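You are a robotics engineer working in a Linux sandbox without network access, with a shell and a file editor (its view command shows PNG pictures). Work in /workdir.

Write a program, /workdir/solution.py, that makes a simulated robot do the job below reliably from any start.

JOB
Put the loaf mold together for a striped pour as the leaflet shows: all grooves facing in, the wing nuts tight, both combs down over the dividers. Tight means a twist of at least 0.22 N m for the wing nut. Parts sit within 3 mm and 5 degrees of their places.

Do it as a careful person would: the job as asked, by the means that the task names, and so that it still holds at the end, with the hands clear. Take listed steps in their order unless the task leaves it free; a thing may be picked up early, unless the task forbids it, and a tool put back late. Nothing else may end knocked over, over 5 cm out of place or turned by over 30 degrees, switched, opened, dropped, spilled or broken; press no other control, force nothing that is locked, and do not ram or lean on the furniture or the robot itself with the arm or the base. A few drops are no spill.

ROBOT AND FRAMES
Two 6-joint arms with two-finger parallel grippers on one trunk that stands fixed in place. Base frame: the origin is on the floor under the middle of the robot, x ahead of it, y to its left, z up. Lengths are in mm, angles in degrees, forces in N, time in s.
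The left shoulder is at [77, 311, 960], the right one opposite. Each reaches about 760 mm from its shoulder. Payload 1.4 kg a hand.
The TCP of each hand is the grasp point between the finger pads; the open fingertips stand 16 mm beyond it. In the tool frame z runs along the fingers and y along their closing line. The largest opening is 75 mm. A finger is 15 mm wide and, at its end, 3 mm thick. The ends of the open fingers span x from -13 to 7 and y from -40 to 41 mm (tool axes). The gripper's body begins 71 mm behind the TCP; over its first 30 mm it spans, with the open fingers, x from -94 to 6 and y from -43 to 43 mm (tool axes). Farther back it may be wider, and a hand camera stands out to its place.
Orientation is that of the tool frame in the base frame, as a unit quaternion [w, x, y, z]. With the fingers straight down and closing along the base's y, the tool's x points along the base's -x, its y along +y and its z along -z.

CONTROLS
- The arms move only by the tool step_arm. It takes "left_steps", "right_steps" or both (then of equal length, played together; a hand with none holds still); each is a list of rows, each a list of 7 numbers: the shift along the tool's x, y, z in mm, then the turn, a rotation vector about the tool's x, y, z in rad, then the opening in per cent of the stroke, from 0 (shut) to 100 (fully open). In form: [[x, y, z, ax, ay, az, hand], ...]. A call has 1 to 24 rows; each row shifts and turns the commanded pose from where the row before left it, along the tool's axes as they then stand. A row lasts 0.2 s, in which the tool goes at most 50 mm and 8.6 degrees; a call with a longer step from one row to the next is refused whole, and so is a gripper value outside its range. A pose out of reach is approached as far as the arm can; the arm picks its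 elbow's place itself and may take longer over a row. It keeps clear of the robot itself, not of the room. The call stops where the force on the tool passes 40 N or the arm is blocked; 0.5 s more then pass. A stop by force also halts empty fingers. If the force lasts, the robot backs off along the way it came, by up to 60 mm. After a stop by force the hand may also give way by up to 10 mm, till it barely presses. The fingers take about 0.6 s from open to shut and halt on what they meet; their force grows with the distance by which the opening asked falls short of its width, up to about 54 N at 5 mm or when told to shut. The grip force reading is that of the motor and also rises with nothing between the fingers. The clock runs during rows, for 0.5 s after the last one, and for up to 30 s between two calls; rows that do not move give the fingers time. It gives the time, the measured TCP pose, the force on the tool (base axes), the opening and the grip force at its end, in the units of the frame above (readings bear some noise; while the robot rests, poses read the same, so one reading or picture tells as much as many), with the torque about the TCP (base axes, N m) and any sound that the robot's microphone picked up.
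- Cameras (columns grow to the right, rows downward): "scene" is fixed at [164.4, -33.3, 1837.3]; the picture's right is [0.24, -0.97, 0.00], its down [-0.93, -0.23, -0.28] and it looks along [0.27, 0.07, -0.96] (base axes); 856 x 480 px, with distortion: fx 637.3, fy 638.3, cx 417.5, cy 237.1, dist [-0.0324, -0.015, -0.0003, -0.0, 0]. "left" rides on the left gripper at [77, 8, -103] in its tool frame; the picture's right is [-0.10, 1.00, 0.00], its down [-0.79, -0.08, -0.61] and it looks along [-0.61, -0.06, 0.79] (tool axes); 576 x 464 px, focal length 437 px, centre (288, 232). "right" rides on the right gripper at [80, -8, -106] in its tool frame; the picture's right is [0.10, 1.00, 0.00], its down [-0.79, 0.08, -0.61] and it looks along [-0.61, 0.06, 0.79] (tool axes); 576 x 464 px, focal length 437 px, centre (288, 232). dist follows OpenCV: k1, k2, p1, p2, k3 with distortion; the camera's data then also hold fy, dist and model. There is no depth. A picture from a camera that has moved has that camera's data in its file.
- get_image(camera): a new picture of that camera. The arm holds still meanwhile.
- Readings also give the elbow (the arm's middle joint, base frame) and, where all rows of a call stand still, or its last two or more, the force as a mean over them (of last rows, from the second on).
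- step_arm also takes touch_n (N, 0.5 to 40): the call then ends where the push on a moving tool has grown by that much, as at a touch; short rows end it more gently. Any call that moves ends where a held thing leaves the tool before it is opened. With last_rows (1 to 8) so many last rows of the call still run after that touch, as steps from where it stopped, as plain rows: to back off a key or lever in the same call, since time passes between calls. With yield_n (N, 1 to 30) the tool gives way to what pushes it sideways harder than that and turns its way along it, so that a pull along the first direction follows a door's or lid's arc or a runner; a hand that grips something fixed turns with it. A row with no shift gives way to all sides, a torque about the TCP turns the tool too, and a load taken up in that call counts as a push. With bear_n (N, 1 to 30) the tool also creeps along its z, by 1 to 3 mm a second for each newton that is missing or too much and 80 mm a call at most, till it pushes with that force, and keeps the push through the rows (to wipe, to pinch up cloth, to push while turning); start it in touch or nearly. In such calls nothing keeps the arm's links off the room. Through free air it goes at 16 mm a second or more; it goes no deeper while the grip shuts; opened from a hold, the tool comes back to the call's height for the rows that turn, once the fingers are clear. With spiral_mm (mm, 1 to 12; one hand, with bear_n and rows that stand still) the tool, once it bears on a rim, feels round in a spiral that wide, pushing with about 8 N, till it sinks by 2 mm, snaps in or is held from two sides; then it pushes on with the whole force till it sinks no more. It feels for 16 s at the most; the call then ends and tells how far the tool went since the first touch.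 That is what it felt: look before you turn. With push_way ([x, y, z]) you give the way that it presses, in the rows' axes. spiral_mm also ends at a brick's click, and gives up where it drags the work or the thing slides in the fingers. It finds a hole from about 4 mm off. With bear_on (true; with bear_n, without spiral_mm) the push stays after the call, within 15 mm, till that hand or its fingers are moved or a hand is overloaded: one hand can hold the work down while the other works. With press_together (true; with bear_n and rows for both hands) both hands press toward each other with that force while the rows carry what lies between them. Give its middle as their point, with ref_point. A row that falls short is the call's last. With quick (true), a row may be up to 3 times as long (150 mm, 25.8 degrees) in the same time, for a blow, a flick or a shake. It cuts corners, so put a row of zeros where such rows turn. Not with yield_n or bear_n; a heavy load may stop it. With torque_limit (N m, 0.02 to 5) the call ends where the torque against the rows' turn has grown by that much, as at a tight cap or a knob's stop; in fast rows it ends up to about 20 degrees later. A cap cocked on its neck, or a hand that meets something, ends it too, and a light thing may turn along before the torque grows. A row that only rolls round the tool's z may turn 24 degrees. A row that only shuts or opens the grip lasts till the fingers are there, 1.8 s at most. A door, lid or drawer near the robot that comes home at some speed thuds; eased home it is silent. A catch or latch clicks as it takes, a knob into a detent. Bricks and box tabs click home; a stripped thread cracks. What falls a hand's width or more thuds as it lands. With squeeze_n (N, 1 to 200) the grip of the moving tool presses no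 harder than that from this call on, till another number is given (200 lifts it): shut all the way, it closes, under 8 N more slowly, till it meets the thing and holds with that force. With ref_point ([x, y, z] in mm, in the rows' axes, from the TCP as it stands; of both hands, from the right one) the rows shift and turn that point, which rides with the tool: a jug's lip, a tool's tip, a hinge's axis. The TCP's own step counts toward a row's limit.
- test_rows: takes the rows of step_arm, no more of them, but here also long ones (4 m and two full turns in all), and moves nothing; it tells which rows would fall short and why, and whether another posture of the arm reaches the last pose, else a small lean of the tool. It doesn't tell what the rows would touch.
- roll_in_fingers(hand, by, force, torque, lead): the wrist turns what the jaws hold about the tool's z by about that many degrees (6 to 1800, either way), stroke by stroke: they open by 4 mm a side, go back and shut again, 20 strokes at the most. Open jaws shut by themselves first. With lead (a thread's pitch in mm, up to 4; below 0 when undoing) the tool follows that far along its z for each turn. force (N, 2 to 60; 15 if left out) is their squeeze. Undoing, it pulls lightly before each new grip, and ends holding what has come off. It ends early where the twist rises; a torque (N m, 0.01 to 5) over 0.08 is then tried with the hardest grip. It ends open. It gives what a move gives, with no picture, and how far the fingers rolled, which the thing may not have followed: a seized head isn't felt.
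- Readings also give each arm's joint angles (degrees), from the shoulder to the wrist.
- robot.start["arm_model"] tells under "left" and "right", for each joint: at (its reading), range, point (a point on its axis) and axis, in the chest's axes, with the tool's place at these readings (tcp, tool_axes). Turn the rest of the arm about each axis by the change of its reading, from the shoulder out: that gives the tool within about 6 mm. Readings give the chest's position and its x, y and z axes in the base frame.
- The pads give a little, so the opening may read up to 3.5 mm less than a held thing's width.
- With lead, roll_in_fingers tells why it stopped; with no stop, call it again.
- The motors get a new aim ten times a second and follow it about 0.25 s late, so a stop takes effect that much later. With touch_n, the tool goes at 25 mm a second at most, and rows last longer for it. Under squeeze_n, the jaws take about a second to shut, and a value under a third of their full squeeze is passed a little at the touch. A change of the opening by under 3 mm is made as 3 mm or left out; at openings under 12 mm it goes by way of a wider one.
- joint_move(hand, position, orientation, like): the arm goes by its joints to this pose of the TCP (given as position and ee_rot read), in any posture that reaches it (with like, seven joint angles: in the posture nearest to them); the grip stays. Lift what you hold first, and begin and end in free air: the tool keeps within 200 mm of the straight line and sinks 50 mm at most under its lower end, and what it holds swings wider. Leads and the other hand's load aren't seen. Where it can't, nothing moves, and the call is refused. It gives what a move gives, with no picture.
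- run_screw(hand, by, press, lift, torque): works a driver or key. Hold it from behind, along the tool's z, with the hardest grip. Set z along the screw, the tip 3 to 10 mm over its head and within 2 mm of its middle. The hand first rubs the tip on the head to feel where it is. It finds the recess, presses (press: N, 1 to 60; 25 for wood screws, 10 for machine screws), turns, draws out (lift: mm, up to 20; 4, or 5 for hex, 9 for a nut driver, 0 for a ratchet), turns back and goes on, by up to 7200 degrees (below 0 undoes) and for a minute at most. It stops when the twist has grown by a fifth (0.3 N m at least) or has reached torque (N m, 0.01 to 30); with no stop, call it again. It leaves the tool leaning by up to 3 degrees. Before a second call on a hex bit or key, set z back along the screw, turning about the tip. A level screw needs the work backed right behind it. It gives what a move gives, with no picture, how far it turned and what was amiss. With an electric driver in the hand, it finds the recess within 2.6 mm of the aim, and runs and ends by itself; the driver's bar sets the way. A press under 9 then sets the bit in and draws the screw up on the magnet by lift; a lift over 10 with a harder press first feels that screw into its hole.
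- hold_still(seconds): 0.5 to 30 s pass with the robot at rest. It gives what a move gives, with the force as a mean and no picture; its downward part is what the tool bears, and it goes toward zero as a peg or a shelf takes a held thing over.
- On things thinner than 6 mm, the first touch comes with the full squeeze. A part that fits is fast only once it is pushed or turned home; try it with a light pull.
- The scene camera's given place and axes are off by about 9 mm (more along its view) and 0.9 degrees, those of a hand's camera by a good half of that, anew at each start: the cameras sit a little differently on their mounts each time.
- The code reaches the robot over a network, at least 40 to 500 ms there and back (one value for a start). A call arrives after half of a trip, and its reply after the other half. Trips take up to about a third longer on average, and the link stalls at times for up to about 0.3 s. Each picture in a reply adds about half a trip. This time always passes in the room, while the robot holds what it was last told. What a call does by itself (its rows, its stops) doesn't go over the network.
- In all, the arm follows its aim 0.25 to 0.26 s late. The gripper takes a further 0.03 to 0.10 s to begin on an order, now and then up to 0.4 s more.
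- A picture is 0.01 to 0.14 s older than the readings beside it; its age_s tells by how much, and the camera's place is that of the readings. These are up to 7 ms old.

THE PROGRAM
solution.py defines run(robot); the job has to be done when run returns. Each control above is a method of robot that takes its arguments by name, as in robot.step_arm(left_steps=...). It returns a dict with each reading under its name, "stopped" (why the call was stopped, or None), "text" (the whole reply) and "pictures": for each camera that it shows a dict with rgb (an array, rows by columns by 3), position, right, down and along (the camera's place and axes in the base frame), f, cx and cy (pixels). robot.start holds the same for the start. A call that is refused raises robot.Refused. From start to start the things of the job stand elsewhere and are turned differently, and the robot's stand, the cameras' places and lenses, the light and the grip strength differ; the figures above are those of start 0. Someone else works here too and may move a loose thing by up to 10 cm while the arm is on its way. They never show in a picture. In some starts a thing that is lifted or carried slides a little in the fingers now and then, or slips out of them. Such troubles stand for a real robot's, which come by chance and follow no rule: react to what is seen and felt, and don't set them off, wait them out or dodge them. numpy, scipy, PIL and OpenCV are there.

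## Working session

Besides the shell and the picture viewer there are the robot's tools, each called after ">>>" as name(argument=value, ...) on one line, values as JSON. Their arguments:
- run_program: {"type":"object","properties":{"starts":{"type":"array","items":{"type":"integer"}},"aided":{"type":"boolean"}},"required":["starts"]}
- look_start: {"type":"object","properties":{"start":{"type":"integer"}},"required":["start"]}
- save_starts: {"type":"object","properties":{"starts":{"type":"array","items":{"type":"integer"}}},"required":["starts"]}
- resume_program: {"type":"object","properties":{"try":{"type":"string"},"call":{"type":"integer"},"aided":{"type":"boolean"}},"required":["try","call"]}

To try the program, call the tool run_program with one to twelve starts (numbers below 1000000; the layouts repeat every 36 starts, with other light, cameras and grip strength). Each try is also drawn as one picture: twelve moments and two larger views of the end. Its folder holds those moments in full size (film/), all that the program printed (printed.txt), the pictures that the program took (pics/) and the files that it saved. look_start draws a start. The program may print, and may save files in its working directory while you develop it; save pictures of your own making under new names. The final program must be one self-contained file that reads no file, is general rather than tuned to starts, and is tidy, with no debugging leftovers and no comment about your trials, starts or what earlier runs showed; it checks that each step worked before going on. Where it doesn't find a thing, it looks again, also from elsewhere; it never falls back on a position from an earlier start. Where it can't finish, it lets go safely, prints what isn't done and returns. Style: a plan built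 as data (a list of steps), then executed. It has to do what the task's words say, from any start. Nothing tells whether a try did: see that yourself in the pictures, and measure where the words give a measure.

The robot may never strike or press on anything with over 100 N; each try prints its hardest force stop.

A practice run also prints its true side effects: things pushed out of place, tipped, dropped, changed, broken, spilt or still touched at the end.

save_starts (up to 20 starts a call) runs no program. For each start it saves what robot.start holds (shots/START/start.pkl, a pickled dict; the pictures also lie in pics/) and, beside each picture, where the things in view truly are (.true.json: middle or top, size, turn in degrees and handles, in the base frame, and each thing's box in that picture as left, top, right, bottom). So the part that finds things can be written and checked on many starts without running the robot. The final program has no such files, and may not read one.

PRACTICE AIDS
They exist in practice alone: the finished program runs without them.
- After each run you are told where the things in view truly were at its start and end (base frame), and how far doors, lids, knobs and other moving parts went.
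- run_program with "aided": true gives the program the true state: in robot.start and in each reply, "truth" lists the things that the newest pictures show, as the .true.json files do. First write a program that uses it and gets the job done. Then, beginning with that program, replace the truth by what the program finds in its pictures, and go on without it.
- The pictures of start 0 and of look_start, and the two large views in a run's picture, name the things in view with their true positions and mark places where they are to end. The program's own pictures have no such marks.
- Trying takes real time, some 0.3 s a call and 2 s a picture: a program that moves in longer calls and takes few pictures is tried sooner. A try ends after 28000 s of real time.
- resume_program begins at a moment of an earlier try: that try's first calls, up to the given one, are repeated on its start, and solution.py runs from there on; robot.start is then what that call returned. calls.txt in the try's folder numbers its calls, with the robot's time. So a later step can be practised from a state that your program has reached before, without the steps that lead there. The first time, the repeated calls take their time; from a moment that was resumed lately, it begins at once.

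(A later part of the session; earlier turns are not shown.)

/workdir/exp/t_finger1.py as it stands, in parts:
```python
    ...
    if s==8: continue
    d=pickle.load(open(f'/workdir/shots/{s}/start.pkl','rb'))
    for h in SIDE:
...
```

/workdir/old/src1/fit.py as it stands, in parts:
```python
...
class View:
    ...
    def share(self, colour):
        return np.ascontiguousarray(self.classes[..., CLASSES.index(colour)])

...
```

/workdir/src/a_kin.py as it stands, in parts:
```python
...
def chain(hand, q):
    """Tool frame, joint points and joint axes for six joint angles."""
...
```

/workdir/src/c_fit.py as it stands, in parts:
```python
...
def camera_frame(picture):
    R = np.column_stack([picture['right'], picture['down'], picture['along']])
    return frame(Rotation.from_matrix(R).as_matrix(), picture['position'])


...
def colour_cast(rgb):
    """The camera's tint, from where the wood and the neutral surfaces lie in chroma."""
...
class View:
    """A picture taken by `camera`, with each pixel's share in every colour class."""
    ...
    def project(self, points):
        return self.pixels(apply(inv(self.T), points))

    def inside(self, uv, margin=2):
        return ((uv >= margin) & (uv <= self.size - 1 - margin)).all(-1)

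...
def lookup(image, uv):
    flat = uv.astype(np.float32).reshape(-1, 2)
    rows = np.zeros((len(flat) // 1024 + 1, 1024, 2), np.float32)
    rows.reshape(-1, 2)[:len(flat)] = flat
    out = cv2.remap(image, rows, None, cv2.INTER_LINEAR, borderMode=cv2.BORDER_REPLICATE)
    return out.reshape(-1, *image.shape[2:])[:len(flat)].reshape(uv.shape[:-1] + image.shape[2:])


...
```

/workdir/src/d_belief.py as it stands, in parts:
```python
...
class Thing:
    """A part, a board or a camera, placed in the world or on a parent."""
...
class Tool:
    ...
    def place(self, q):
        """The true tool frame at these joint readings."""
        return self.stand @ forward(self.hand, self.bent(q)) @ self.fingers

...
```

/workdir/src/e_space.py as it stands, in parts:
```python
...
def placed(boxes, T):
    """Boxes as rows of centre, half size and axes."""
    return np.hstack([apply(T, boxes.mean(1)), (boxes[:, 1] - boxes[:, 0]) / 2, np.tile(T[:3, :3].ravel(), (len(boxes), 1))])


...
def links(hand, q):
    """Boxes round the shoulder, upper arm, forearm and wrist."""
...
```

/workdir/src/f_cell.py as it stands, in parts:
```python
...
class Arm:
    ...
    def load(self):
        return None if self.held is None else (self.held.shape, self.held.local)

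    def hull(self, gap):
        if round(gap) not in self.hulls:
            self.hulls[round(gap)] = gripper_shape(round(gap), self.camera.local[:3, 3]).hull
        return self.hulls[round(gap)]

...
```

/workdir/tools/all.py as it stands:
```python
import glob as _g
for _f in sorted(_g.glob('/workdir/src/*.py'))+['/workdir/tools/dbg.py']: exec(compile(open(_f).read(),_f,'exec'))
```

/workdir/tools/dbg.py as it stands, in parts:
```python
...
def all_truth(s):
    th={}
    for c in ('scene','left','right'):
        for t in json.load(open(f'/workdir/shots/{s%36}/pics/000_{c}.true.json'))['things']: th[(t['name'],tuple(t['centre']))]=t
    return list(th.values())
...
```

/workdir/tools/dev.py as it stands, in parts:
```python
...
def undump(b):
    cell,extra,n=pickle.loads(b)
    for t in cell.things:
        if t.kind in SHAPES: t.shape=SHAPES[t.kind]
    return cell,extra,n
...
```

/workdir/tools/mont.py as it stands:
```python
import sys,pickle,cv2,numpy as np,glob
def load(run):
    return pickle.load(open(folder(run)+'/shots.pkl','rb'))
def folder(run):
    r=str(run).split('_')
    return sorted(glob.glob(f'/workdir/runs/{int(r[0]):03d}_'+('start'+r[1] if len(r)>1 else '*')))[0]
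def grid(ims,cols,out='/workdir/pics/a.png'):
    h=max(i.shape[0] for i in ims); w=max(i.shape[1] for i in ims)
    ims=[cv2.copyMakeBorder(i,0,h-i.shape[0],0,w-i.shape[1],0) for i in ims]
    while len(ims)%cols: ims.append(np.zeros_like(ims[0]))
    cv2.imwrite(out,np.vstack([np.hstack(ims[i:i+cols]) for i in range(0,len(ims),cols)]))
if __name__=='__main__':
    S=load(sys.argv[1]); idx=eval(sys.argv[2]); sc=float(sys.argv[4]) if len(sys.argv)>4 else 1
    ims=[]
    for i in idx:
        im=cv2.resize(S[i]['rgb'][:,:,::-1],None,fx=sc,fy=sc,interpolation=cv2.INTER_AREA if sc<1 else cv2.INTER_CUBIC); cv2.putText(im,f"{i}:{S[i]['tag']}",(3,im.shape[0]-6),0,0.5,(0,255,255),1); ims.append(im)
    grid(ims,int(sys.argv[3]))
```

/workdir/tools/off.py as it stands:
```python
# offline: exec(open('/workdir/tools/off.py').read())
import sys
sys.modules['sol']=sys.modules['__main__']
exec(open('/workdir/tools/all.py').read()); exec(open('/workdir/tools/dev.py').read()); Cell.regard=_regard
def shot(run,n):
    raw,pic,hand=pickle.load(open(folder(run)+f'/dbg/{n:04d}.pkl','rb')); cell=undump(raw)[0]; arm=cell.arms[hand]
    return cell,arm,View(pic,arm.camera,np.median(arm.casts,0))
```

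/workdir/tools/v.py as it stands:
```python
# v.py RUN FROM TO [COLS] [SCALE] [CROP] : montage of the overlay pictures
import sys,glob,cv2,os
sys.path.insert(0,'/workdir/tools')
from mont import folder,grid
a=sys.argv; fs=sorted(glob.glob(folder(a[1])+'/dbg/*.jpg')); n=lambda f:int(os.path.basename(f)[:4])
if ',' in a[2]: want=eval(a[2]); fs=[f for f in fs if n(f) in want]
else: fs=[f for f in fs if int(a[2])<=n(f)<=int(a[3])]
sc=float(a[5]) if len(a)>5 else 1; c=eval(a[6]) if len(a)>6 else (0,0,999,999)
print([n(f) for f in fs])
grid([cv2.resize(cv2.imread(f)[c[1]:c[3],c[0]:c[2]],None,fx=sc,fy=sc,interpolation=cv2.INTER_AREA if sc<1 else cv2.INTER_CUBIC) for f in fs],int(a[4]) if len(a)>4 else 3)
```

>>> run_program(starts=[8], aided=true)

```text
start 8: the program ran to its end; ended at 16 s after 18 calls; force stops 0; side effects: mo nut is still touched; picture: runs/008_start8/film.png
truly, at the start (base frame, mm): mold base middle [439.0, 12.0, 789.0], turned -83.0 degrees; long wall middle [384.0, 439.0, 780.0], turned -164.0 degrees; grooved end plate middle [449.0, 256.0, 783.0], turned -87.0 degrees; long wall middle [381.0, 326.0, 783.0], turned 3.0 degrees; grooved end plate middle [320.0, 250.0, 783.0], turned -87.0 degrees; divider middle [420.0, -210.0, 790.0], turned 0.0 degrees; divider middle [420.0, -250.0, 790.0], turned 0.0 degrees; divider middle [420.0, -290.0, 790.0], turned 0.0 degrees; spacer comb middle [435.0, -347.0, 767.0], turned -90.0 degrees; spacer comb middle [434.0, -392.0, 767.0], turned -90.0 degrees; wing nut middle [272.0, -79.0, 747.0], turned 137.0 degrees; wing nut middle [205.0, -440.0, 747.0], turned -155.0 degrees; wing nut middle [215.0, -221.0, 747.0], turned 67.0 degrees; wing nut middle [309.0, -484.0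, 747.0], turned 174.0 degrees; mold wall board middle [382.0, 298.0, 750.0], turned -87.0 degrees; mold divider board middle [395.0, -307.0, 754.0], turned -90.0 degrees
truly, at the end (base frame, mm): mold base middle [439.0, 12.0, 789.0], turned -83.0 degrees; long wall middle [384.0, 439.0, 780.0], turned -164.0 degrees; grooved end plate middle [449.0, 256.0, 783.0], turned -87.0 degrees; long wall middle [381.0, 326.0, 783.0], turned 3.0 degrees; grooved end plate middle [320.0, 250.0, 783.0], turned -87.0 degrees; divider middle [420.0, -210.0, 790.0], turned 0.0 degrees; divider middle [420.0, -250.0, 790.0], turned 0.0 degrees; divider middle [420.0, -290.0, 790.0], turned 0.0 degrees; spacer comb middle [435.0, -347.0, 767.0], turned -90.0 degrees; spacer comb middle [434.0, -392.0, 767.0], turned -90.0 degrees; wing nut middle [272.0, -79.0, 747.0], turned 137.0 degrees; wing nut middle [205.0, -440.0, 747.0], turned -155.0 degrees; wing nut middle [215.0, -221.0, 747.0], turned 67.0 degrees; wing nut middle [325.0, -443.0, 841.0], turned 160.0 degrees; mold divider board middle [395.0, -307.0, 754.0], turned -90.0 degrees; mold wall board middle [382.0, 298.0, 750.0], turned -87.0 degrees
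Traceback (most recent call last):
  File "solution.py", line 6, in run
    try: M.run(robot)
         ~~~~~^^^^^^^
  File "/workdir/exp/n1.py", line 45, in run
    go_true(cell,R,shifted(T,30*Z)); cell.look(R); note(feel(cell,R)); cell.slide(R,N@inv(nut.local),free=False); note(feel(cell,R)); cell.look(R)
    ~~~~~~~^^^^^^^^^^^^^^^^^^^^^^^^
  File "/workdir/exp/n1.py", line 2, in go_true
    q=arm.tool.solve(T); note('to',T[:3,3],'q',q,'slack',slack(q)); cell.travel(arm,q,opening,without)
                                                                    ~~~~~~~~~~~^^^^^^^^^^^^^^^^^^^^^^^
  File "/workdir/src/f_cell.py", line 158, in travel
    raise Trouble(f'the {arm.hand} arm stopped: {stopped}')
sol.Trouble: the right arm stopped: stopped in row 11 (right hand): the arm was blocked (forearm on something outside); the commanded pose is now the measured one
```

```bash
cd /workdir; cat runs/008*/notes.txt; cat runs/008*/looks.txt; tail -32 runs/008*/replies.txt; python tools/v.py 8 3 99 3
```

```text
[2] -1 20 [-32.48  25.8  130.32  16.02 107.52  62.94] 44.68389469753075 -0.4575043272639281
[2] -1 30 [-27.05  24.59 134.69  10.19 117.51  66.85] 40.305465394879405 -0.5176344326226818
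[2] -1 40 [-21.46  25.42 137.81   5.15 128.    70.84] 37.188557116786654 -0.5418614252993192
[2] 1 20 [ -16.79   29.16  136.56   11.85  109.52 -100.61] 17.391323313962857 -5.994385892717929
[2] 1 30 [-11.73  33.29 137.43   7.31 119.77 -95.83] 22.16867678136184 -5.994476635980874
[2] 1 40 [ -7.38  39.02 136.73   4.23 129.99 -91.15] 26.847497136342554 -17.30539148847435
[2] to [ 315.17 -417.78  859.71] q [-15.23   5.79 127.8   42.29 119.36  80.14] slack 37.861986485438635
[3] p[ 315.2 -417.2  859.9] aim-read[-0.9  0.4 -2.2] F[ 1.  -0.8  0.3] M[ 0.01  0.04 -0.01] gap 62.0 g 0.1  miss [ 0.35 -0.03 -0.44 -0.15  0.26 -0.38]
[4] nut [ 309.11 -484.76  746.91] [-1.    0.09 -0.01] [ 0.09  1.   -0.01]
[5] p[ 312.  -447.   805.7] aim-read[-2.3 -1.  -1.6] F[ 0.4  0.3 -0.6] M[-0.02  0.   -0.03] gap 62.0 g 0.0  miss [ 1.02 -0.43  0.9   0.28 -0.22 -0.14]
[6] nut [ 308.96 -484.61  747.63] [-1.    0.09 -0.  ] [ 0.09  1.   -0.01]
[7] p[ 309.8 -465.4  778. ] aim-read[-1.8  0.7 -2.5] F[-1.2  1.1  0.8] M[-0.05  0.02  0.02] gap 62.0 g 0.0  miss [-0.94 -0.99 -0.14 -0.12 -0.14 -0.03]
[8] nut [ 308.93 -484.64  747.8 ] [-1.   0.1 -0. ] [ 0.1   1.   -0.01]
[10] p[ 310.6 -473.4  762.3] aim-read[ 0.5 -0.9 -1.6] F[-0.5  0.5 -0.2] M[ 0.01 -0.01  0.  ] gap 48.0 g 0.0 
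[11] p[ 309.4 -477.2  756.4] aim-read[-0.4 -0.5 -1.8] F[-0.4  1.7  1.9] M[-0.01  0.04 -0.01] gap 48.0 g 0.2  miss [-0.09 -0.25 -0.3   0.11  0.16  0.21]
[13] p[ 310.1 -477.8  757.2] aim-read[-1.3  0.3 -2.1] F[-0.8  0.7  0.9] M[-0.02  0.    0.  ] gap 34.3 g 16.1 
[14] in hand [-10.91  -0.32  16.77] [ 0.05 -1.    0.08] [ 0.86  0.01 -0.5 ]
[15] p[ 310.7 -477.4  815.8] aim-read[ 1.6 -0.6  2.9] F[-0.4 -0.2 -0.3] M[-0.05  0.02  0.  ] gap 34.3 g 16.1 
[16] in hand [-11.2   -0.32  17.16] [ 0.05 -1.    0.08] [ 0.87  0.01 -0.5 ]
[17]    truth wing nut [272.0, -79.0, 747.0] yaw 137.0 tilt 90 [740.0, 755.0] {}
[17]    truth wing nut [205.0, -440.0, 747.0] yaw -155.0 tilt 90 [740.0, 755.0] {}
[17]    truth wing nut [215.0, -221.0, 747.0] yaw 67.0 tilt 90 [740.0, 755.0] {}
[17]    truth wing nut [309.0, -485.0, 806.0] yaw 174.0 tilt 90 [797.0, 815.0] {}
[17] checkpoint shut
[17] [[  6.74   7.68   0.82 270.    25.  ]
 [  6.74   9.93   0.82 180.    25.  ]
 [  6.74  19.98   0.82 165.    25.  ]
 [  6.74  31.95   0.82 150.    25.  ]
 [  6.74  40.34   0.82 135.    25.  ]
 [  6.74  31.39   0.82 120.    25.  ]
 [  6.74  12.99   0.82 105.    25.  ]
 [ -0.14  17.29   0.82 285.    25.  ]]
[17] to [ 330.63 -501.03  794.13] q [-55.49  49.67  92.5   60.32  61.05  56.33] slack 27.681932999816375
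1  wal1:0.95/248/3 wal3:0.99/157/2 pla4:0.97/128/1 boa14:0.98/77/1 pla2:0.95/94/1
2  boa15:0.98/111/2 com9:0.90/60/0 div7:0.95/74/1 div6:1.00/28/0 nut13:0.93/33/0 nut11:0.98/25/1 com8:0.98/22/0
4 pre nut13:0.83/55/2 nut11:0.81/47/5
6 pre nut13:0.84/69/3 boa15:0.99/75/2 com9:0.83/30/1
8 pre nut13:0.83/79/0 boa15:1.00/87/1
10 pre nut13:0.79/86/1 boa15:1.00/83/0
12 pre nut13:0.79/88/1 boa15:1.00/81/0
14 shut boa15:1.00/80/0 nut13:0.77/87/1
16 shut nut13:0.84/87/0
right_finger_gap: 34.3
right_grasp_force: 16.1
right_joint angles: [-27.5, 14.1, 0.0, 129.9, 25.3, 117.4, 66.4]
right_elbow: [135.0, -339.1, 1216.0]
right joints allow a turn about the tool's z of: [50.0, -200.0]
chest position: [-0.1, 0.1, 959.9]
chest axes: [[1.0, 0.0, 0.0], [0.0, 1.0, 0.0], [0.0, 0.0, 1.0]]
#18 step_arm {'right_steps': 12}
t: 16.1
left_position: [292.2, 414.6, 961.1]
left_ee_rot: [0.0, -0.001, 1.0, 0.006]
left_force: [-0.2, 1.1, 0.2]
left_wrist_torque: [-0.02, 0.01, -0.03]
left_finger_gap: 75.0
left_grasp_force: 0.1
left_joint angles: [-22.2, 5.8, 0.0, 102.8, 71.1, 90.7, -22.1]
left_elbow: [102.8, 318.0, 1223.1]
right_position: [328.2, -445.7, 857.1]
right_ee_rot: [-0.213, 0.784, 0.559, 0.166]
right_force: [0.0, -0.4, 0.6]
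right_wrist_torque: [-0.01, 0.04, 0.02]
right_finger_gap: 34.3
right_grasp_force: 15.8
right_joint angles: [-46.9, 36.5, 0.0, 97.5, 69.1, 68.2, 57.6]
right_elbow: [181.1, -429.1, 1171.9]
right joints allow a turn about the tool's z of: [60.0, -180.0]
the right forearm leant on something, up to 33 N
chest position: [-0.1, 0.1, 959.9]
chest axes: [[1.0, -0.0001, 0.0], [0.0001, 1.0, -0.0001], [0.0, 0.0001, 1.0]]
hardest press of base, trunk or arm so far: 31 N
stops so far: 1
stopped in row 11 (right hand): the arm was blocked (forearm on something outside); the commanded pose is now the measured one
[4, 6, 8, 10, 12, 14, 16]
```

View /workdir/pics/a.png

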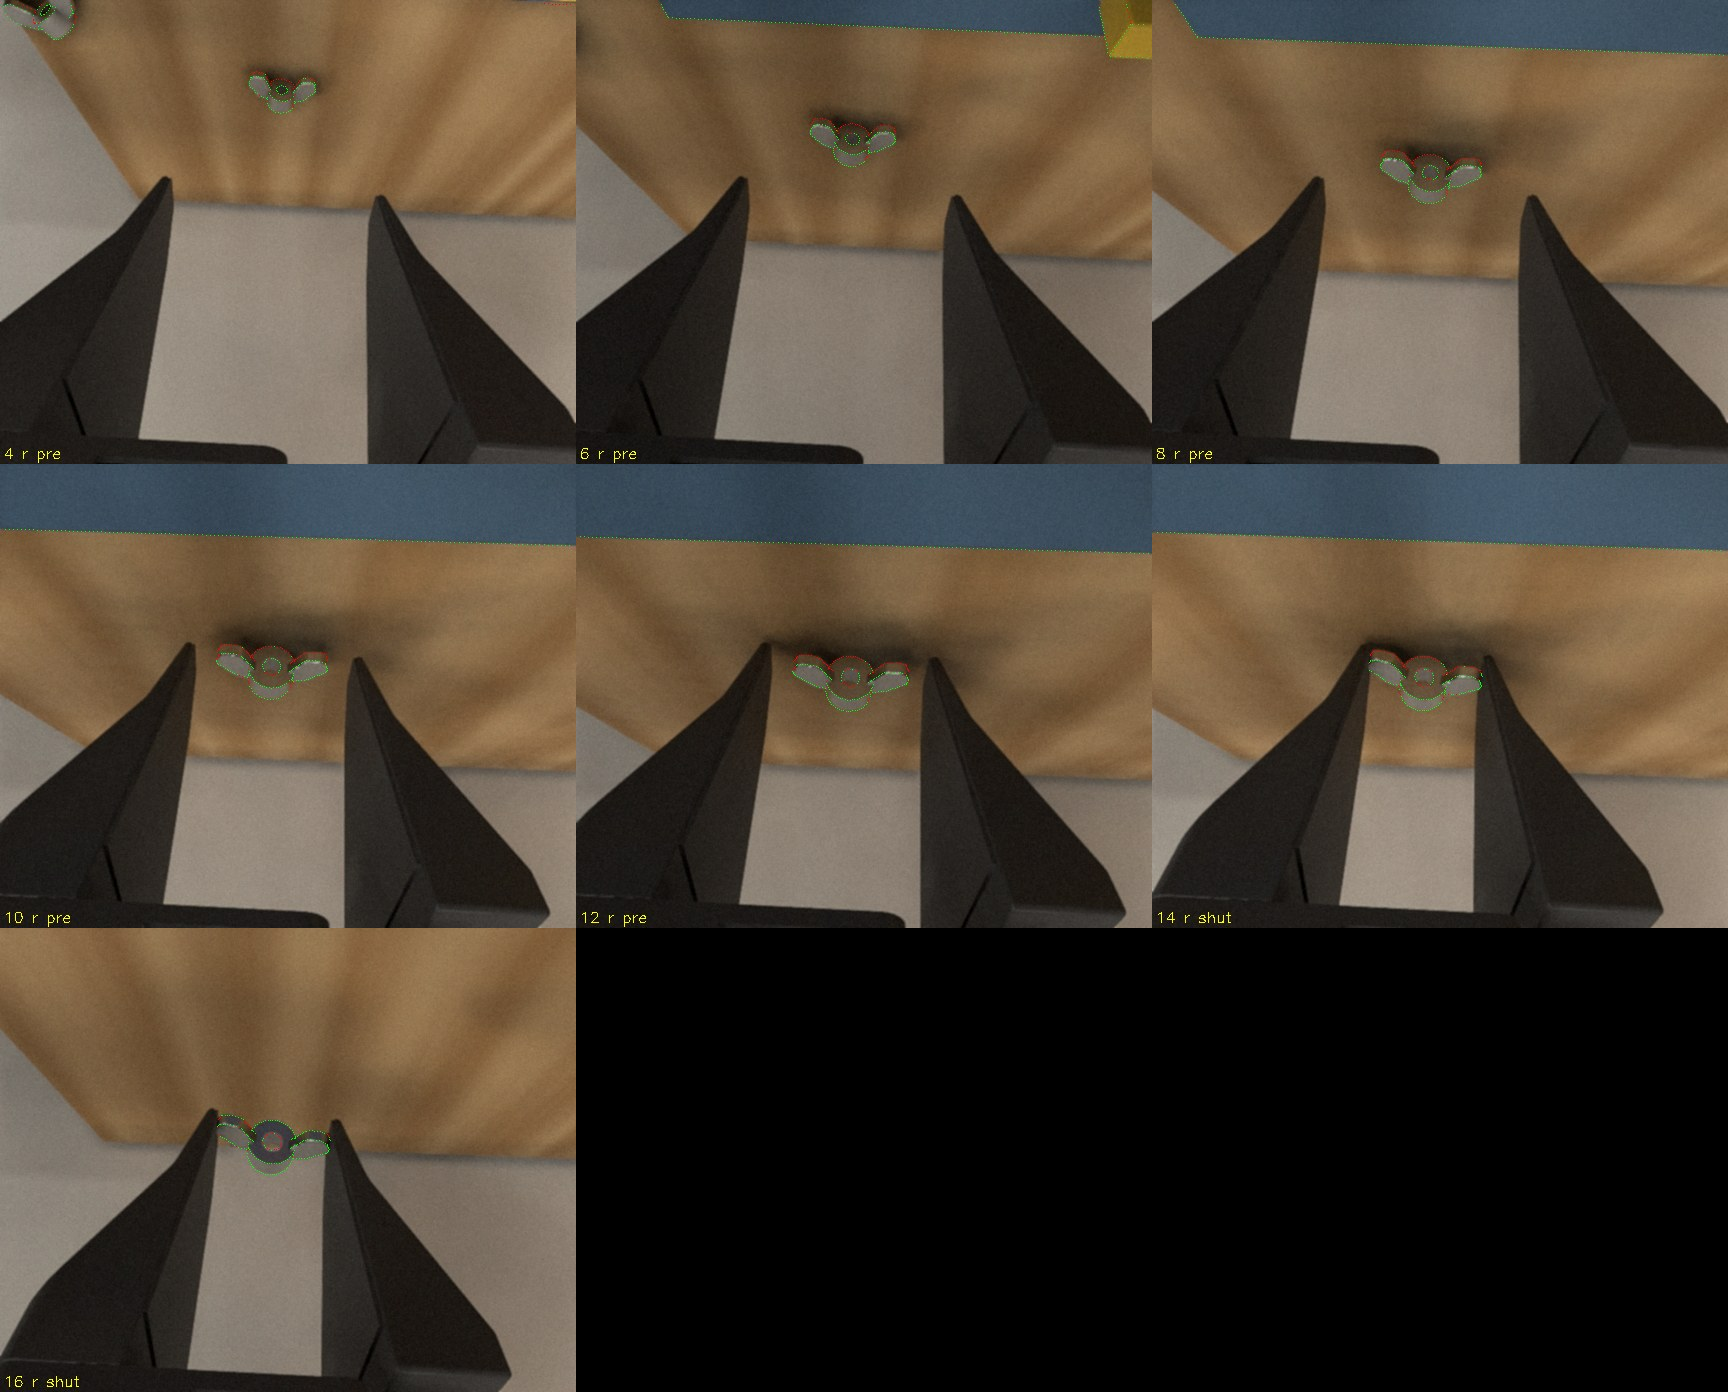

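```bash
cd /workdir; ls runs/008*/film; python - <<'E'
import sys; sys.path.insert(0,'tools')
from mont import *
ims=[]
for s in range(0,24):
    im=cv2.resize(cv2.imread(f'shots/{s}/pics/000_scene.png'),None,fx=.5,fy=.5,interpolation=cv2.INTER_AREA); cv2.putText(im,str(s),(3,20),0,.7,(0,255,255),2); ims.append(im)
grid(ims,4,'pics/b.png')
E
```

```text
00_0s.png
01_0s.png
02_6s.png
03_6s.png
04_6s.png
05_11s.png
06_11s.png
07_13s.png
08_13s.png
09_13s.png
10_16s.png
11_16s.png
```

View /workdir/runs/008_start8/film.png

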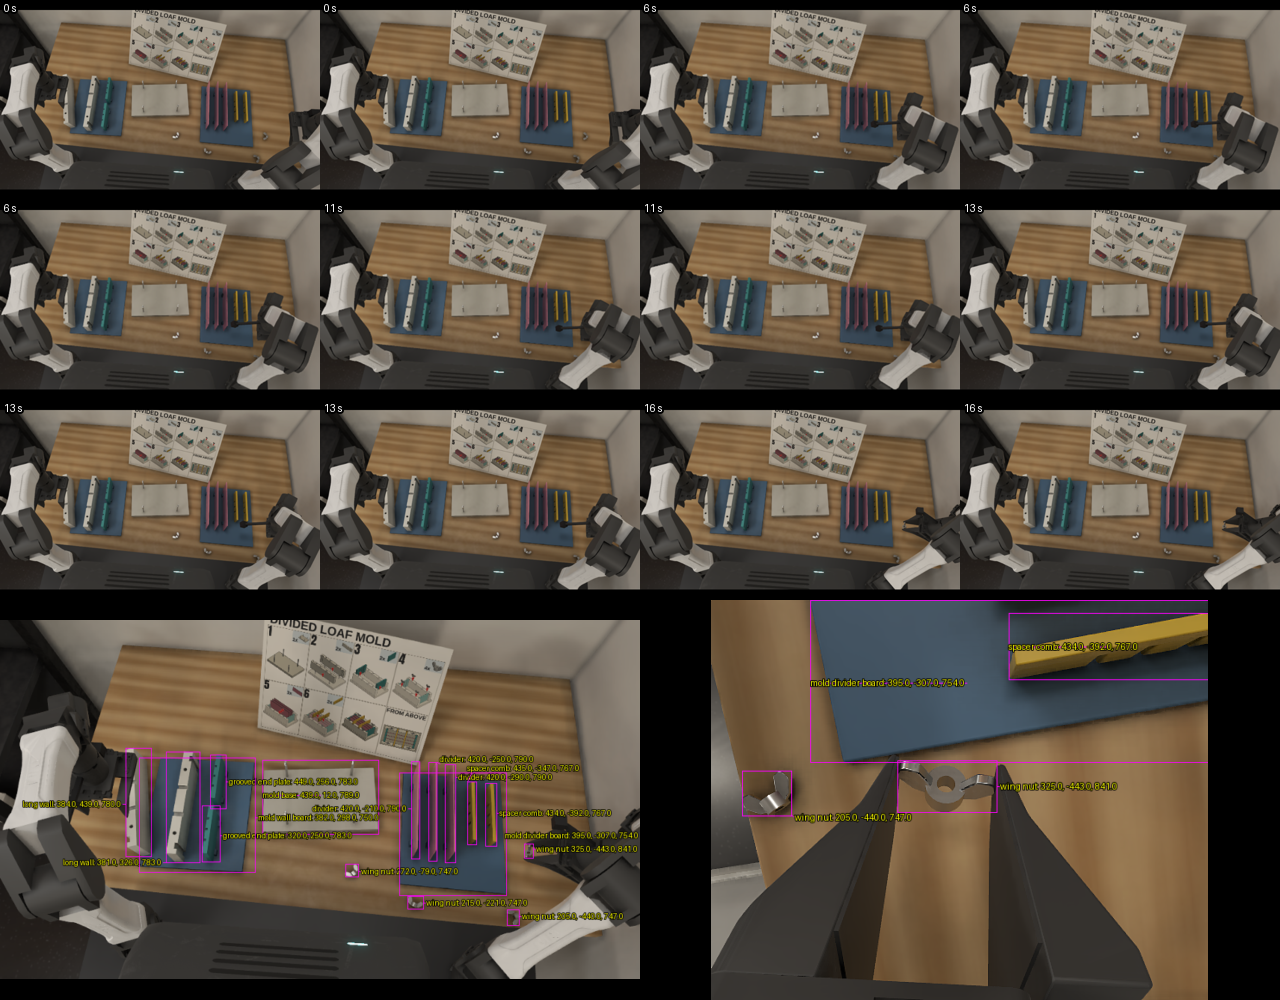

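View /workdir/pics/b.png

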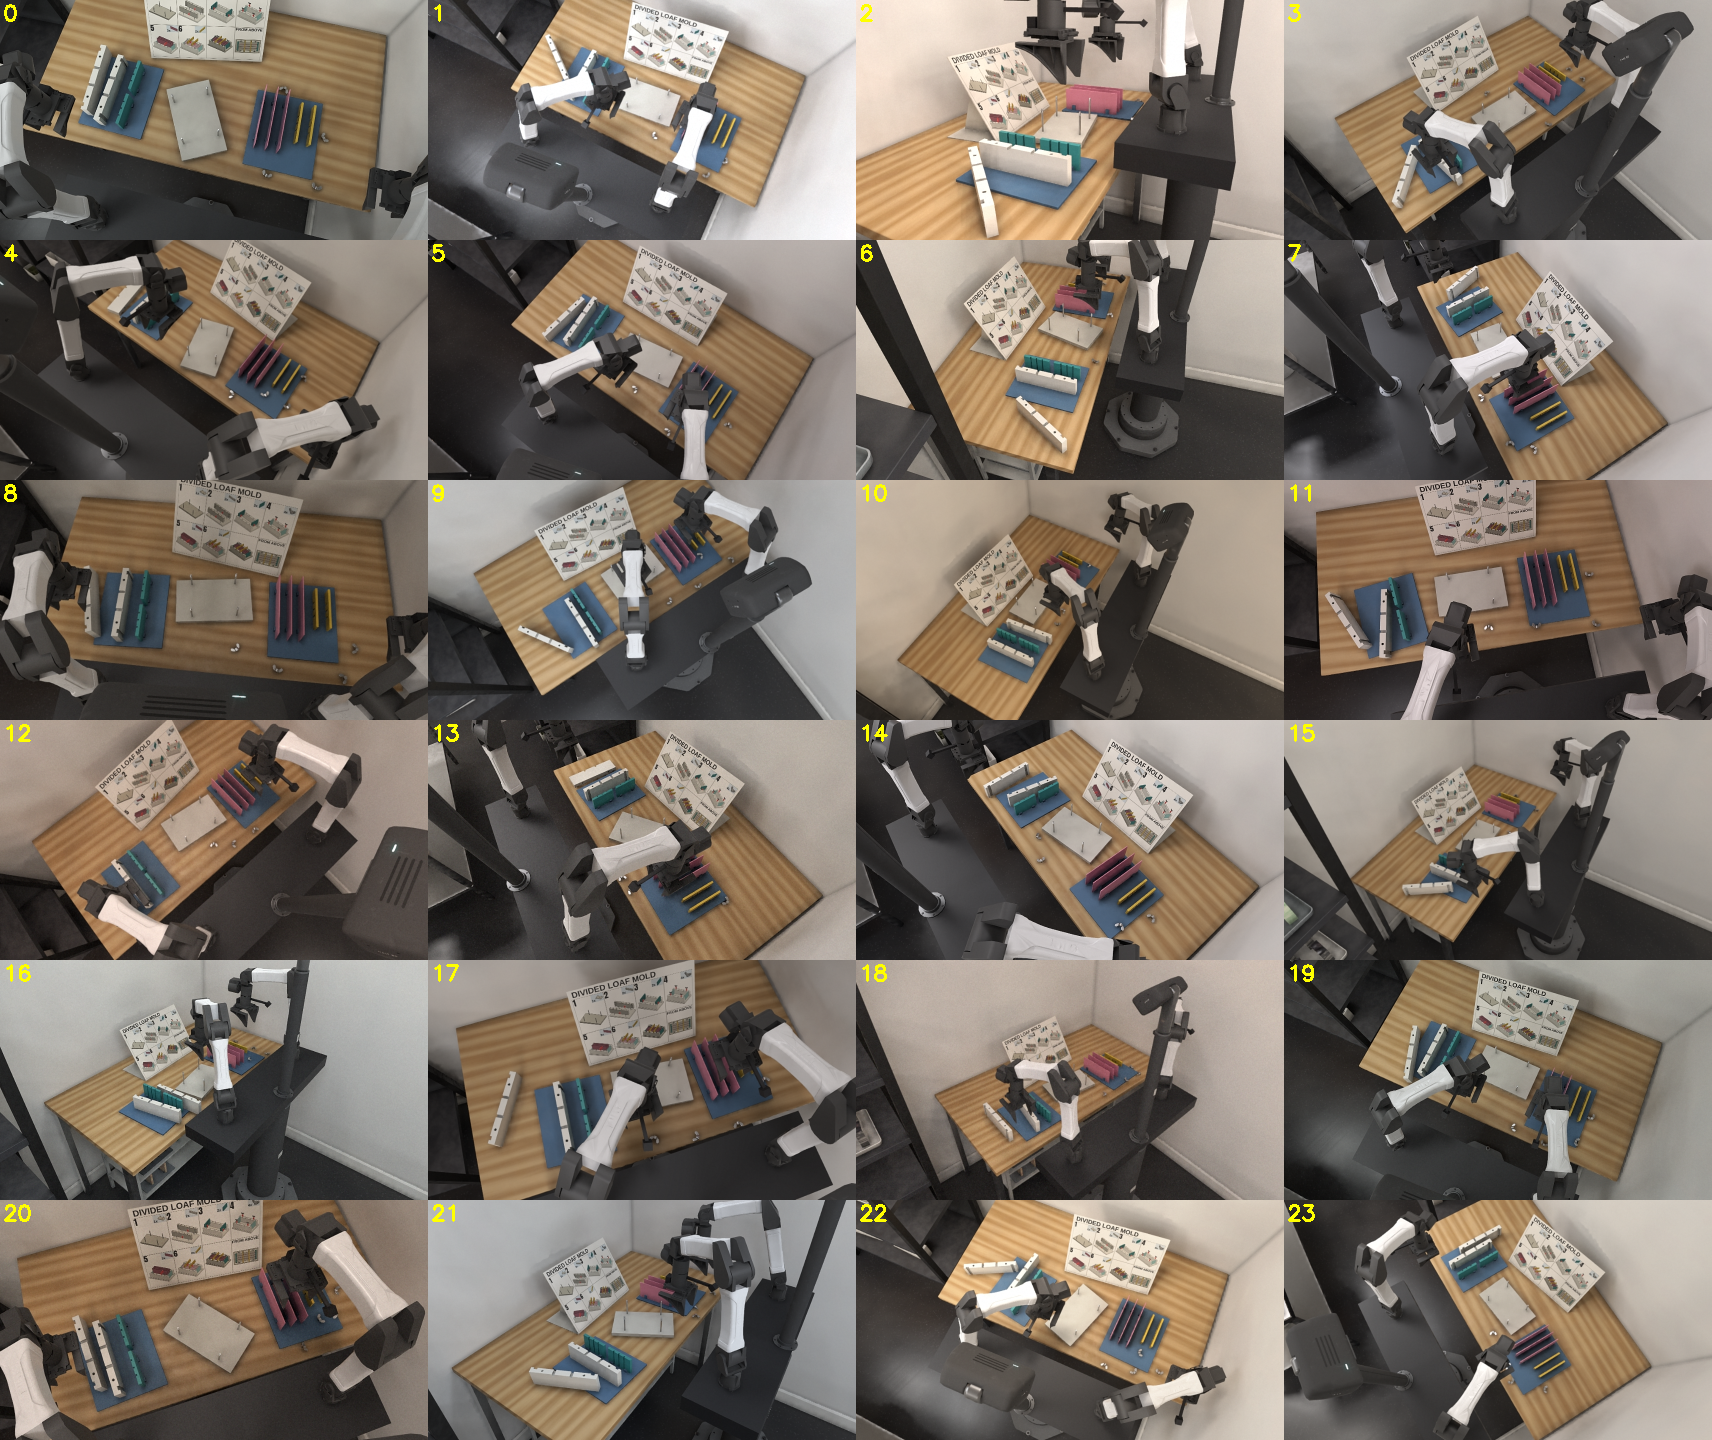

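```bash
cd /workdir; cat > exp/t_table.py <<'E'
exec(open('/workdir/tools/off.py').read())
ims=[]
for s in range(36):
    st=pickle.load(open(f'/workdir/shots/{s}/start.pkl','rb')); p=st['pictures']['scene']
    if s==0: print({k:v for k,v in p.items() if k!='rgb'})
    K=np.array([[p['f'],0,p['cx']-.5],[0,p.get('fy') or p['f'],p['cy']-.5],[0,0,1]]); D=np.array(p.get('dist') or [0]*5,float)
    q=dict(p); q['rgb']=cv2.undistort(np.ascontiguousarray(p['rgb']),K,D)
    v=View(q,Thing('camera',camera_frame(p)),colour_cast(p['rgb']))
    xs,ys=np.arange(1100,0,-4.),np.arange(1100,-1100,-4.)
    P=np.stack([*np.meshgrid(xs,ys,indexing='ij'),np.full((len(xs),len(ys)),740.)],-1)
    uv=v.project(P); ok=v.inside(uv)&((P-v.T[:3,3])@v.T[:3,2]>0)
    w=(lookup(v.share['wood'],uv)>.6)&ok
    w=cv2.morphologyEx(w.astype(np.uint8),cv2.MORPH_OPEN,np.ones((7,7)))
    n,lab,stt,_=cv2.connectedComponentsWithStats(w); big=np.isin(lab,[i for i in range(1,n) if stt[i,4]>2000])
    i,j=np.nonzero(big)
    B=sorted([t for t in all_truth(s) if t['name'].endswith('board')],key=lambda t:t['centre'][1])[0]['centre']
    print(s,'x',xs[i].min(),xs[i].max(),'y',ys[j].min(),ys[j].max(),'board',B[:2],'near',B[0]-xs[i].min(),'right',B[1]-ys[j].min())
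    im=(lookup(v.smooth,uv)*ok[...,None])[...,::-1].astype(np.uint8).copy(); cv2.putText(im,str(s),(3,20),0,.7,(0,255,255),2); ims.append(im)
grid(ims[:12],3)
E
python exp/t_table.py
```

```text
{'position': array([ 164.4,  -33.3, 1837.3]), 'right': array([ 0.24, -0.97,  0.  ]), 'down': array([-0.93, -0.23, -0.28]), 'along': array([ 0.27,  0.07, -0.96]), 'f': 637.3, 'cx': 417.5, 'cy': 237.1, 'fy': 638.3, 'dist': array([-0.03, -0.01, -0.  , -0.  ,  0.  ]), 'model': 'radial', 'age_s': 0.045}Traceback (most recent call last):
  File "/workdir/exp/t_table.py", line 6, in <module>
    K=np.array([[p['f'],0,p['cx']-.5],[0,p.get('fy') or p['f'],p['cy']-.5],[0,0,1]]); D=np.array(p.get('dist') or [0]*5,float)
                                                                                                 ^^^^^^^^^^^^^^^^^^^^^^
ValueError: The truth value of an array with more than one element is ambiguous. Use a.any() or a.all()
```

View /workdir/pics/a.png

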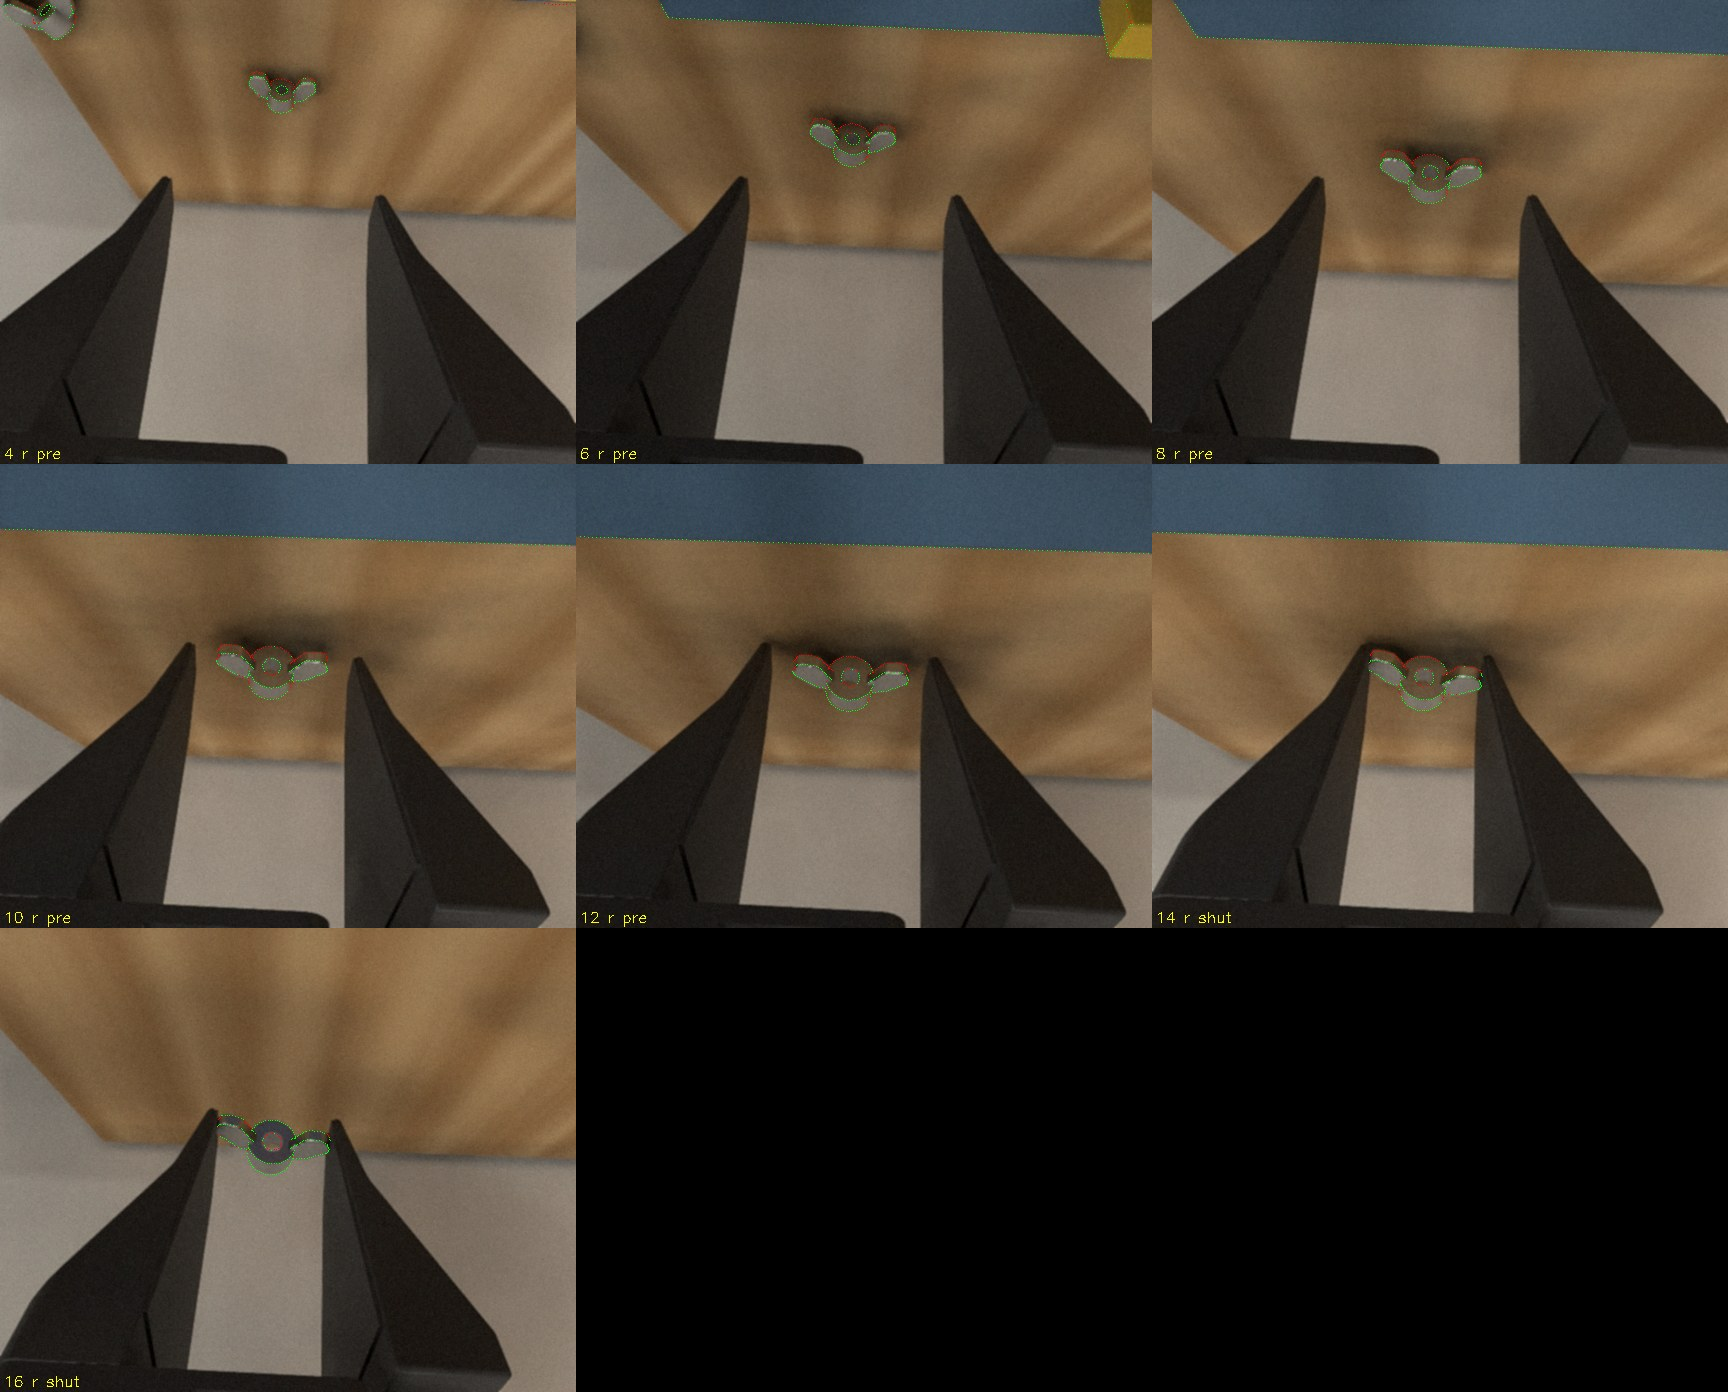

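```bash
cd /workdir; sed -i "s/D=np.array(p.get('dist') or \[0\]\*5,float)/D=np.array(p.get('dist',[0]*5),float)/" exp/t_table.py; python exp/t_table.py
```

```text
{'position': array([ 164.4,  -33.3, 1837.3]), 'right': array([ 0.24, -0.97,  0.  ]), 'down': array([-0.93, -0.23, -0.28]), 'along': array([ 0.27,  0.07, -0.96]), 'f': 637.3, 'cx': 417.5, 'cy': 237.1, 'fy': 638.3, 'dist': array([-0.03, -0.01, -0.  , -0.  ,  0.  ]), 'model': 'radial', 'age_s': 0.045}
0 x 276.0 964.0 y -556.0 692.0 board [481.0, -210.0] near 205.0 right 346.0
1 x 244.0 936.0 y -688.0 568.0 board [440.0, -366.0] near 196.0 right 322.0
2 x 180.0 900.0 y -536.0 784.0 board [381.0, -160.0] near 201.0 right 376.0
3 x 276.0 988.0 y -664.0 620.0 board [460.0, -321.0] near 184.0 right 343.0
4 x 312.0 1004.0 y -596.0 672.0 board [535.0, -260.0] near 223.0 right 336.0
5 x 268.0 960.0 y -492.0 764.0 board [486.0, -161.0] near 218.0 right 331.0
6 x 212.0 884.0 y -480.0 780.0 board [431.0, -160.0] near 219.0 right 320.0
7 x 228.0 928.0 y -620.0 664.0 board [431.0, -310.0] near 203.0 right 310.0
8 x 168.0 856.0 y -664.0 584.0 board [395.0, -307.0] near 227.0 right 357.0
9 x 188.0 888.0 y -552.0 700.0 board [381.0, -210.0] near 193.0 right 342.0
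10 x 316.0 1048.0 y -588.0 688.0 board [473.0, -261.0] near 157.0 right 327.0
11 x 304.0 984.0 y -524.0 728.0 board [531.0, -210.0] near 227.0 right 314.0
12 x 212.0 904.0 y -568.0 680.0 board [431.0, -260.0] near 219.0 right 308.0
13 x 300.0 1008.0 y -652.0 644.0 board [485.0, -318.0] near 185.0 right 334.0
14 x 344.0 1040.0 y -636.0 632.0 board [531.0, -310.0] near 187.0 right 326.0
15 x 328.0 1048.0 y -688.0 604.0 board [531.0, -310.0] near 203.0 right 378.0
16 x 236.0 976.0 y -712.0 644.0 board [404.0, -260.0] near 168.0 right 452.0
17 x 184.0 876.0 y -608.0 644.0 board [377.0, -310.0] near 193.0 right 298.0
18 x 268.0 976.0 y -688.0 576.0 board [471.0, -361.0] near 203.0 right 327.0
19 x 272.0 972.0 y -612.0 656.0 board [481.0, -260.0] near 209.0 right 352.0
20 x 172.0 880.0 y -672.0 580.0 board [381.0, -360.0] near 209.0 right 312.0
21 x 336.0 1052.0 y -568.0 716.0 board [540.0, -208.0] near 204.0 right 360.0
22 x 248.0 952.0 y -656.0 620.0 board [441.0, -319.0] near 193.0 right 337.0
23 x 328.0 1008.0 y -524.0 724.0 board [531.0, -210.0] near 203.0 right 314.0
24 x 148.0 832.0 y -492.0 764.0 board [381.0, -160.0] near 233.0 right 332.0
25 x 188.0 872.0 y -660.0 580.0 board [381.0, -310.0] near 193.0 right 350.0
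26 x 324.0 1036.0 y -668.0 608.0 board [531.0, -310.0] near 207.0 right 358.0
27 x 228.0 872.0 y -564.0 660.0 board [431.0, -260.0] near 203.0 right 304.0
28 x 288.0 984.0 y -652.0 600.0 board [481.0, -310.0] near 193.0 right 342.0
29 x 192.0 900.0 y -628.0 632.0 board [381.0, -310.0] near 189.0 right 318.0
30 x 192.0 888.0 y -596.0 676.0 board [381.0, -260.0] near 189.0 right 336.0
31 x 292.0 1004.0 y -556.0 708.0 board [481.0, -210.0] near 189.0 right 346.0
32 x 208.0 904.0 y -680.0 580.0 board [429.0, -363.0] near 221.0 right 317.0
33 x 308.0 996.0 y -556.0 700.0 board [522.0, -268.0] near 214.0 right 288.0
34 x 208.0 892.0 y -556.0 692.0 board [442.0, -213.0] near 234.0 right 343.0
35 x 348.0 1052.0 y -588.0 676.0 board [527.0, 340.0] near 179.0 right 928.0
```

```bash
cd /workdir; python - <<'E'
exec(open('/workdir/tools/off.py').read())
import collections
print(collections.Counter((c,p.get('model'),p['rgb'].shape,round(p['f'],-1),'dist' in p) for s in range(36) for c,p in pickle.load(open(f'/workdir/shots/{s}/start.pkl','rb'))['pictures'].items()))
q=np.array([-46.9, 36.5, 97.5, 69.1, 68.2, 57.6]); T,P,A=chain('right',q); print(P)
for r in links('right',q): print(r[1]-np.abs(r[6:].reshape(3,3)[1])@r[3:6])
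cell=undump(open(folder(8)+'/ckpt/0017.pkl','rb').read())[0]; a=cell.arms['right']
print([round(r[1]-np.abs(r[6:].reshape(3,3)[1])@r[3:6]) for r in placed(a.hull(34),a.tool.place(q))][-4:], a.tool.errors)
E
sed -n 1,60p /workdir/runs/008_start8/replies.txt | head -40
```

```text
Counter({('right', None, (464, 576, 3), 440.0, False): 36, ('left', None, (464, 576, 3), 440.0, False): 36, ('scene', 'radial', (480, 856, 3), 640.0, True): 25, ('scene', 'radial', (480, 856, 3), 540.0, True): 2, ('scene', 'radial', (480, 856, 3), 520.0, True): 1, ('scene', 'radial', (480, 856, 3), 460.0, True): 1, ('scene', 'radial', (480, 856, 3), 620.0, True): 1, ('scene', 'radial', (480, 856, 3), 490.0, True): 1, ('scene', 'radial', (480, 856, 3), 480.0, True): 1, ('scene', 'radial', (480, 856, 3), 560.0, True): 1, ('scene', 'radial', (480, 856, 3), 630.0, True): 1, ('scene', 'radial', (480, 856, 3), 530.0, True): 1, ('scene', 'radial', (480, 856, 3), 610.0, True): 1})
[[  60.   -300.    960.  ]
 [  73.67 -314.6   960.  ]
 [ 180.96 -429.26 1172.22]
 [ 329.86 -588.38 1045.19]
 [ 310.02 -567.18  977.12]
 [ 310.02 -567.18  977.12]]
-359.36431411266466
-497.81330504279595
-658.8022476594828
-666.1493769796741
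[-589, -630, -468, -537] [ 0.16 -0.33 -0.12 -1.68  0.26 -1.36  0.02 -0.    0.    0.   -0.03  0.05  0.05  0.07  0.4   0.49 -5.62  0.24 -0.43  0.   -0.01  0.    0.28 -0.68 -0.17  0.01 -0.    0.  ]
#3 step_arm {'right_steps': 14}
t: 4.0
left_position: [292.1, 414.8, 961.1]
left_ee_rot: [0.0, -0.001, 1.0, 0.006]
left_force: [0.4, 1.2, 0.6]
left_wrist_torque: [0.01, 0.0, 0.04]
left_finger_gap: 75.0
left_grasp_force: 0.0
left_joint angles: [-22.3, 5.8, 0.0, 102.8, 71.1, 90.7, -22.1]
left_elbow: [102.8, 318.0, 1223.1]
right_position: [314.1, -414.0, 857.3]
right_ee_rot: [0.164, 0.719, 0.647, -0.193]
right_force: [1.0, -0.8, 0.3]
right_wrist_torque: [0.01, 0.04, -0.01]
right_finger_gap: 62.0
right_grasp_force: 0.1
right_joint angles: [-15.3, 5.7, 0.0, 127.8, 42.3, 119.0, 79.7]
right_elbow: [104.1, -311.9, 1223.0]
right joints allow a turn about the tool's z of: [30.0, -210.0]
chest position: [-0.1, 0.1, 959.9]
chest axes: [[1.0, 0.0, 0.0], [0.0, 1.0, 0.0], [0.0, 0.0, 1.0]]
#5 step_arm {'right_steps': 6}
t: 5.9
left_position: [292.1, 414.8, 961.1]
left_ee_rot: [0.0, -0.001, 1.0, 0.006]
left_force: [-0.8, 0.0, 0.0]
left_wrist_torque: [0.0, 0.03, -0.05]
left_finger_gap: 75.0
left_grasp_force: 0.1
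left_joint angles: [-22.3, 5.8, 0.0, 102.8, 71.1, 90.7, -22.1]
left_elbow: [102.8, 318.0, 1223.1]
right_position: [312.6, -445.4, 803.2]
right_ee_rot: [0.168, 0.718, 0.645, -0.201]
right_force: [0.4, 0.3, -0.6]
right_wrist_torque: [-0.02, 0.0, -0.03]
right_finger_gap: 62.0
right_grasp_force: 0.0
right_joint angles: [-21.0, 14.5, 0.0, 132.6, 25.4, 119.6, 73.2]
right_elbow: [141.1, -330.8, 1216.0]
right joints allow a turn about the tool's z of: [40.0, -200.0]
```

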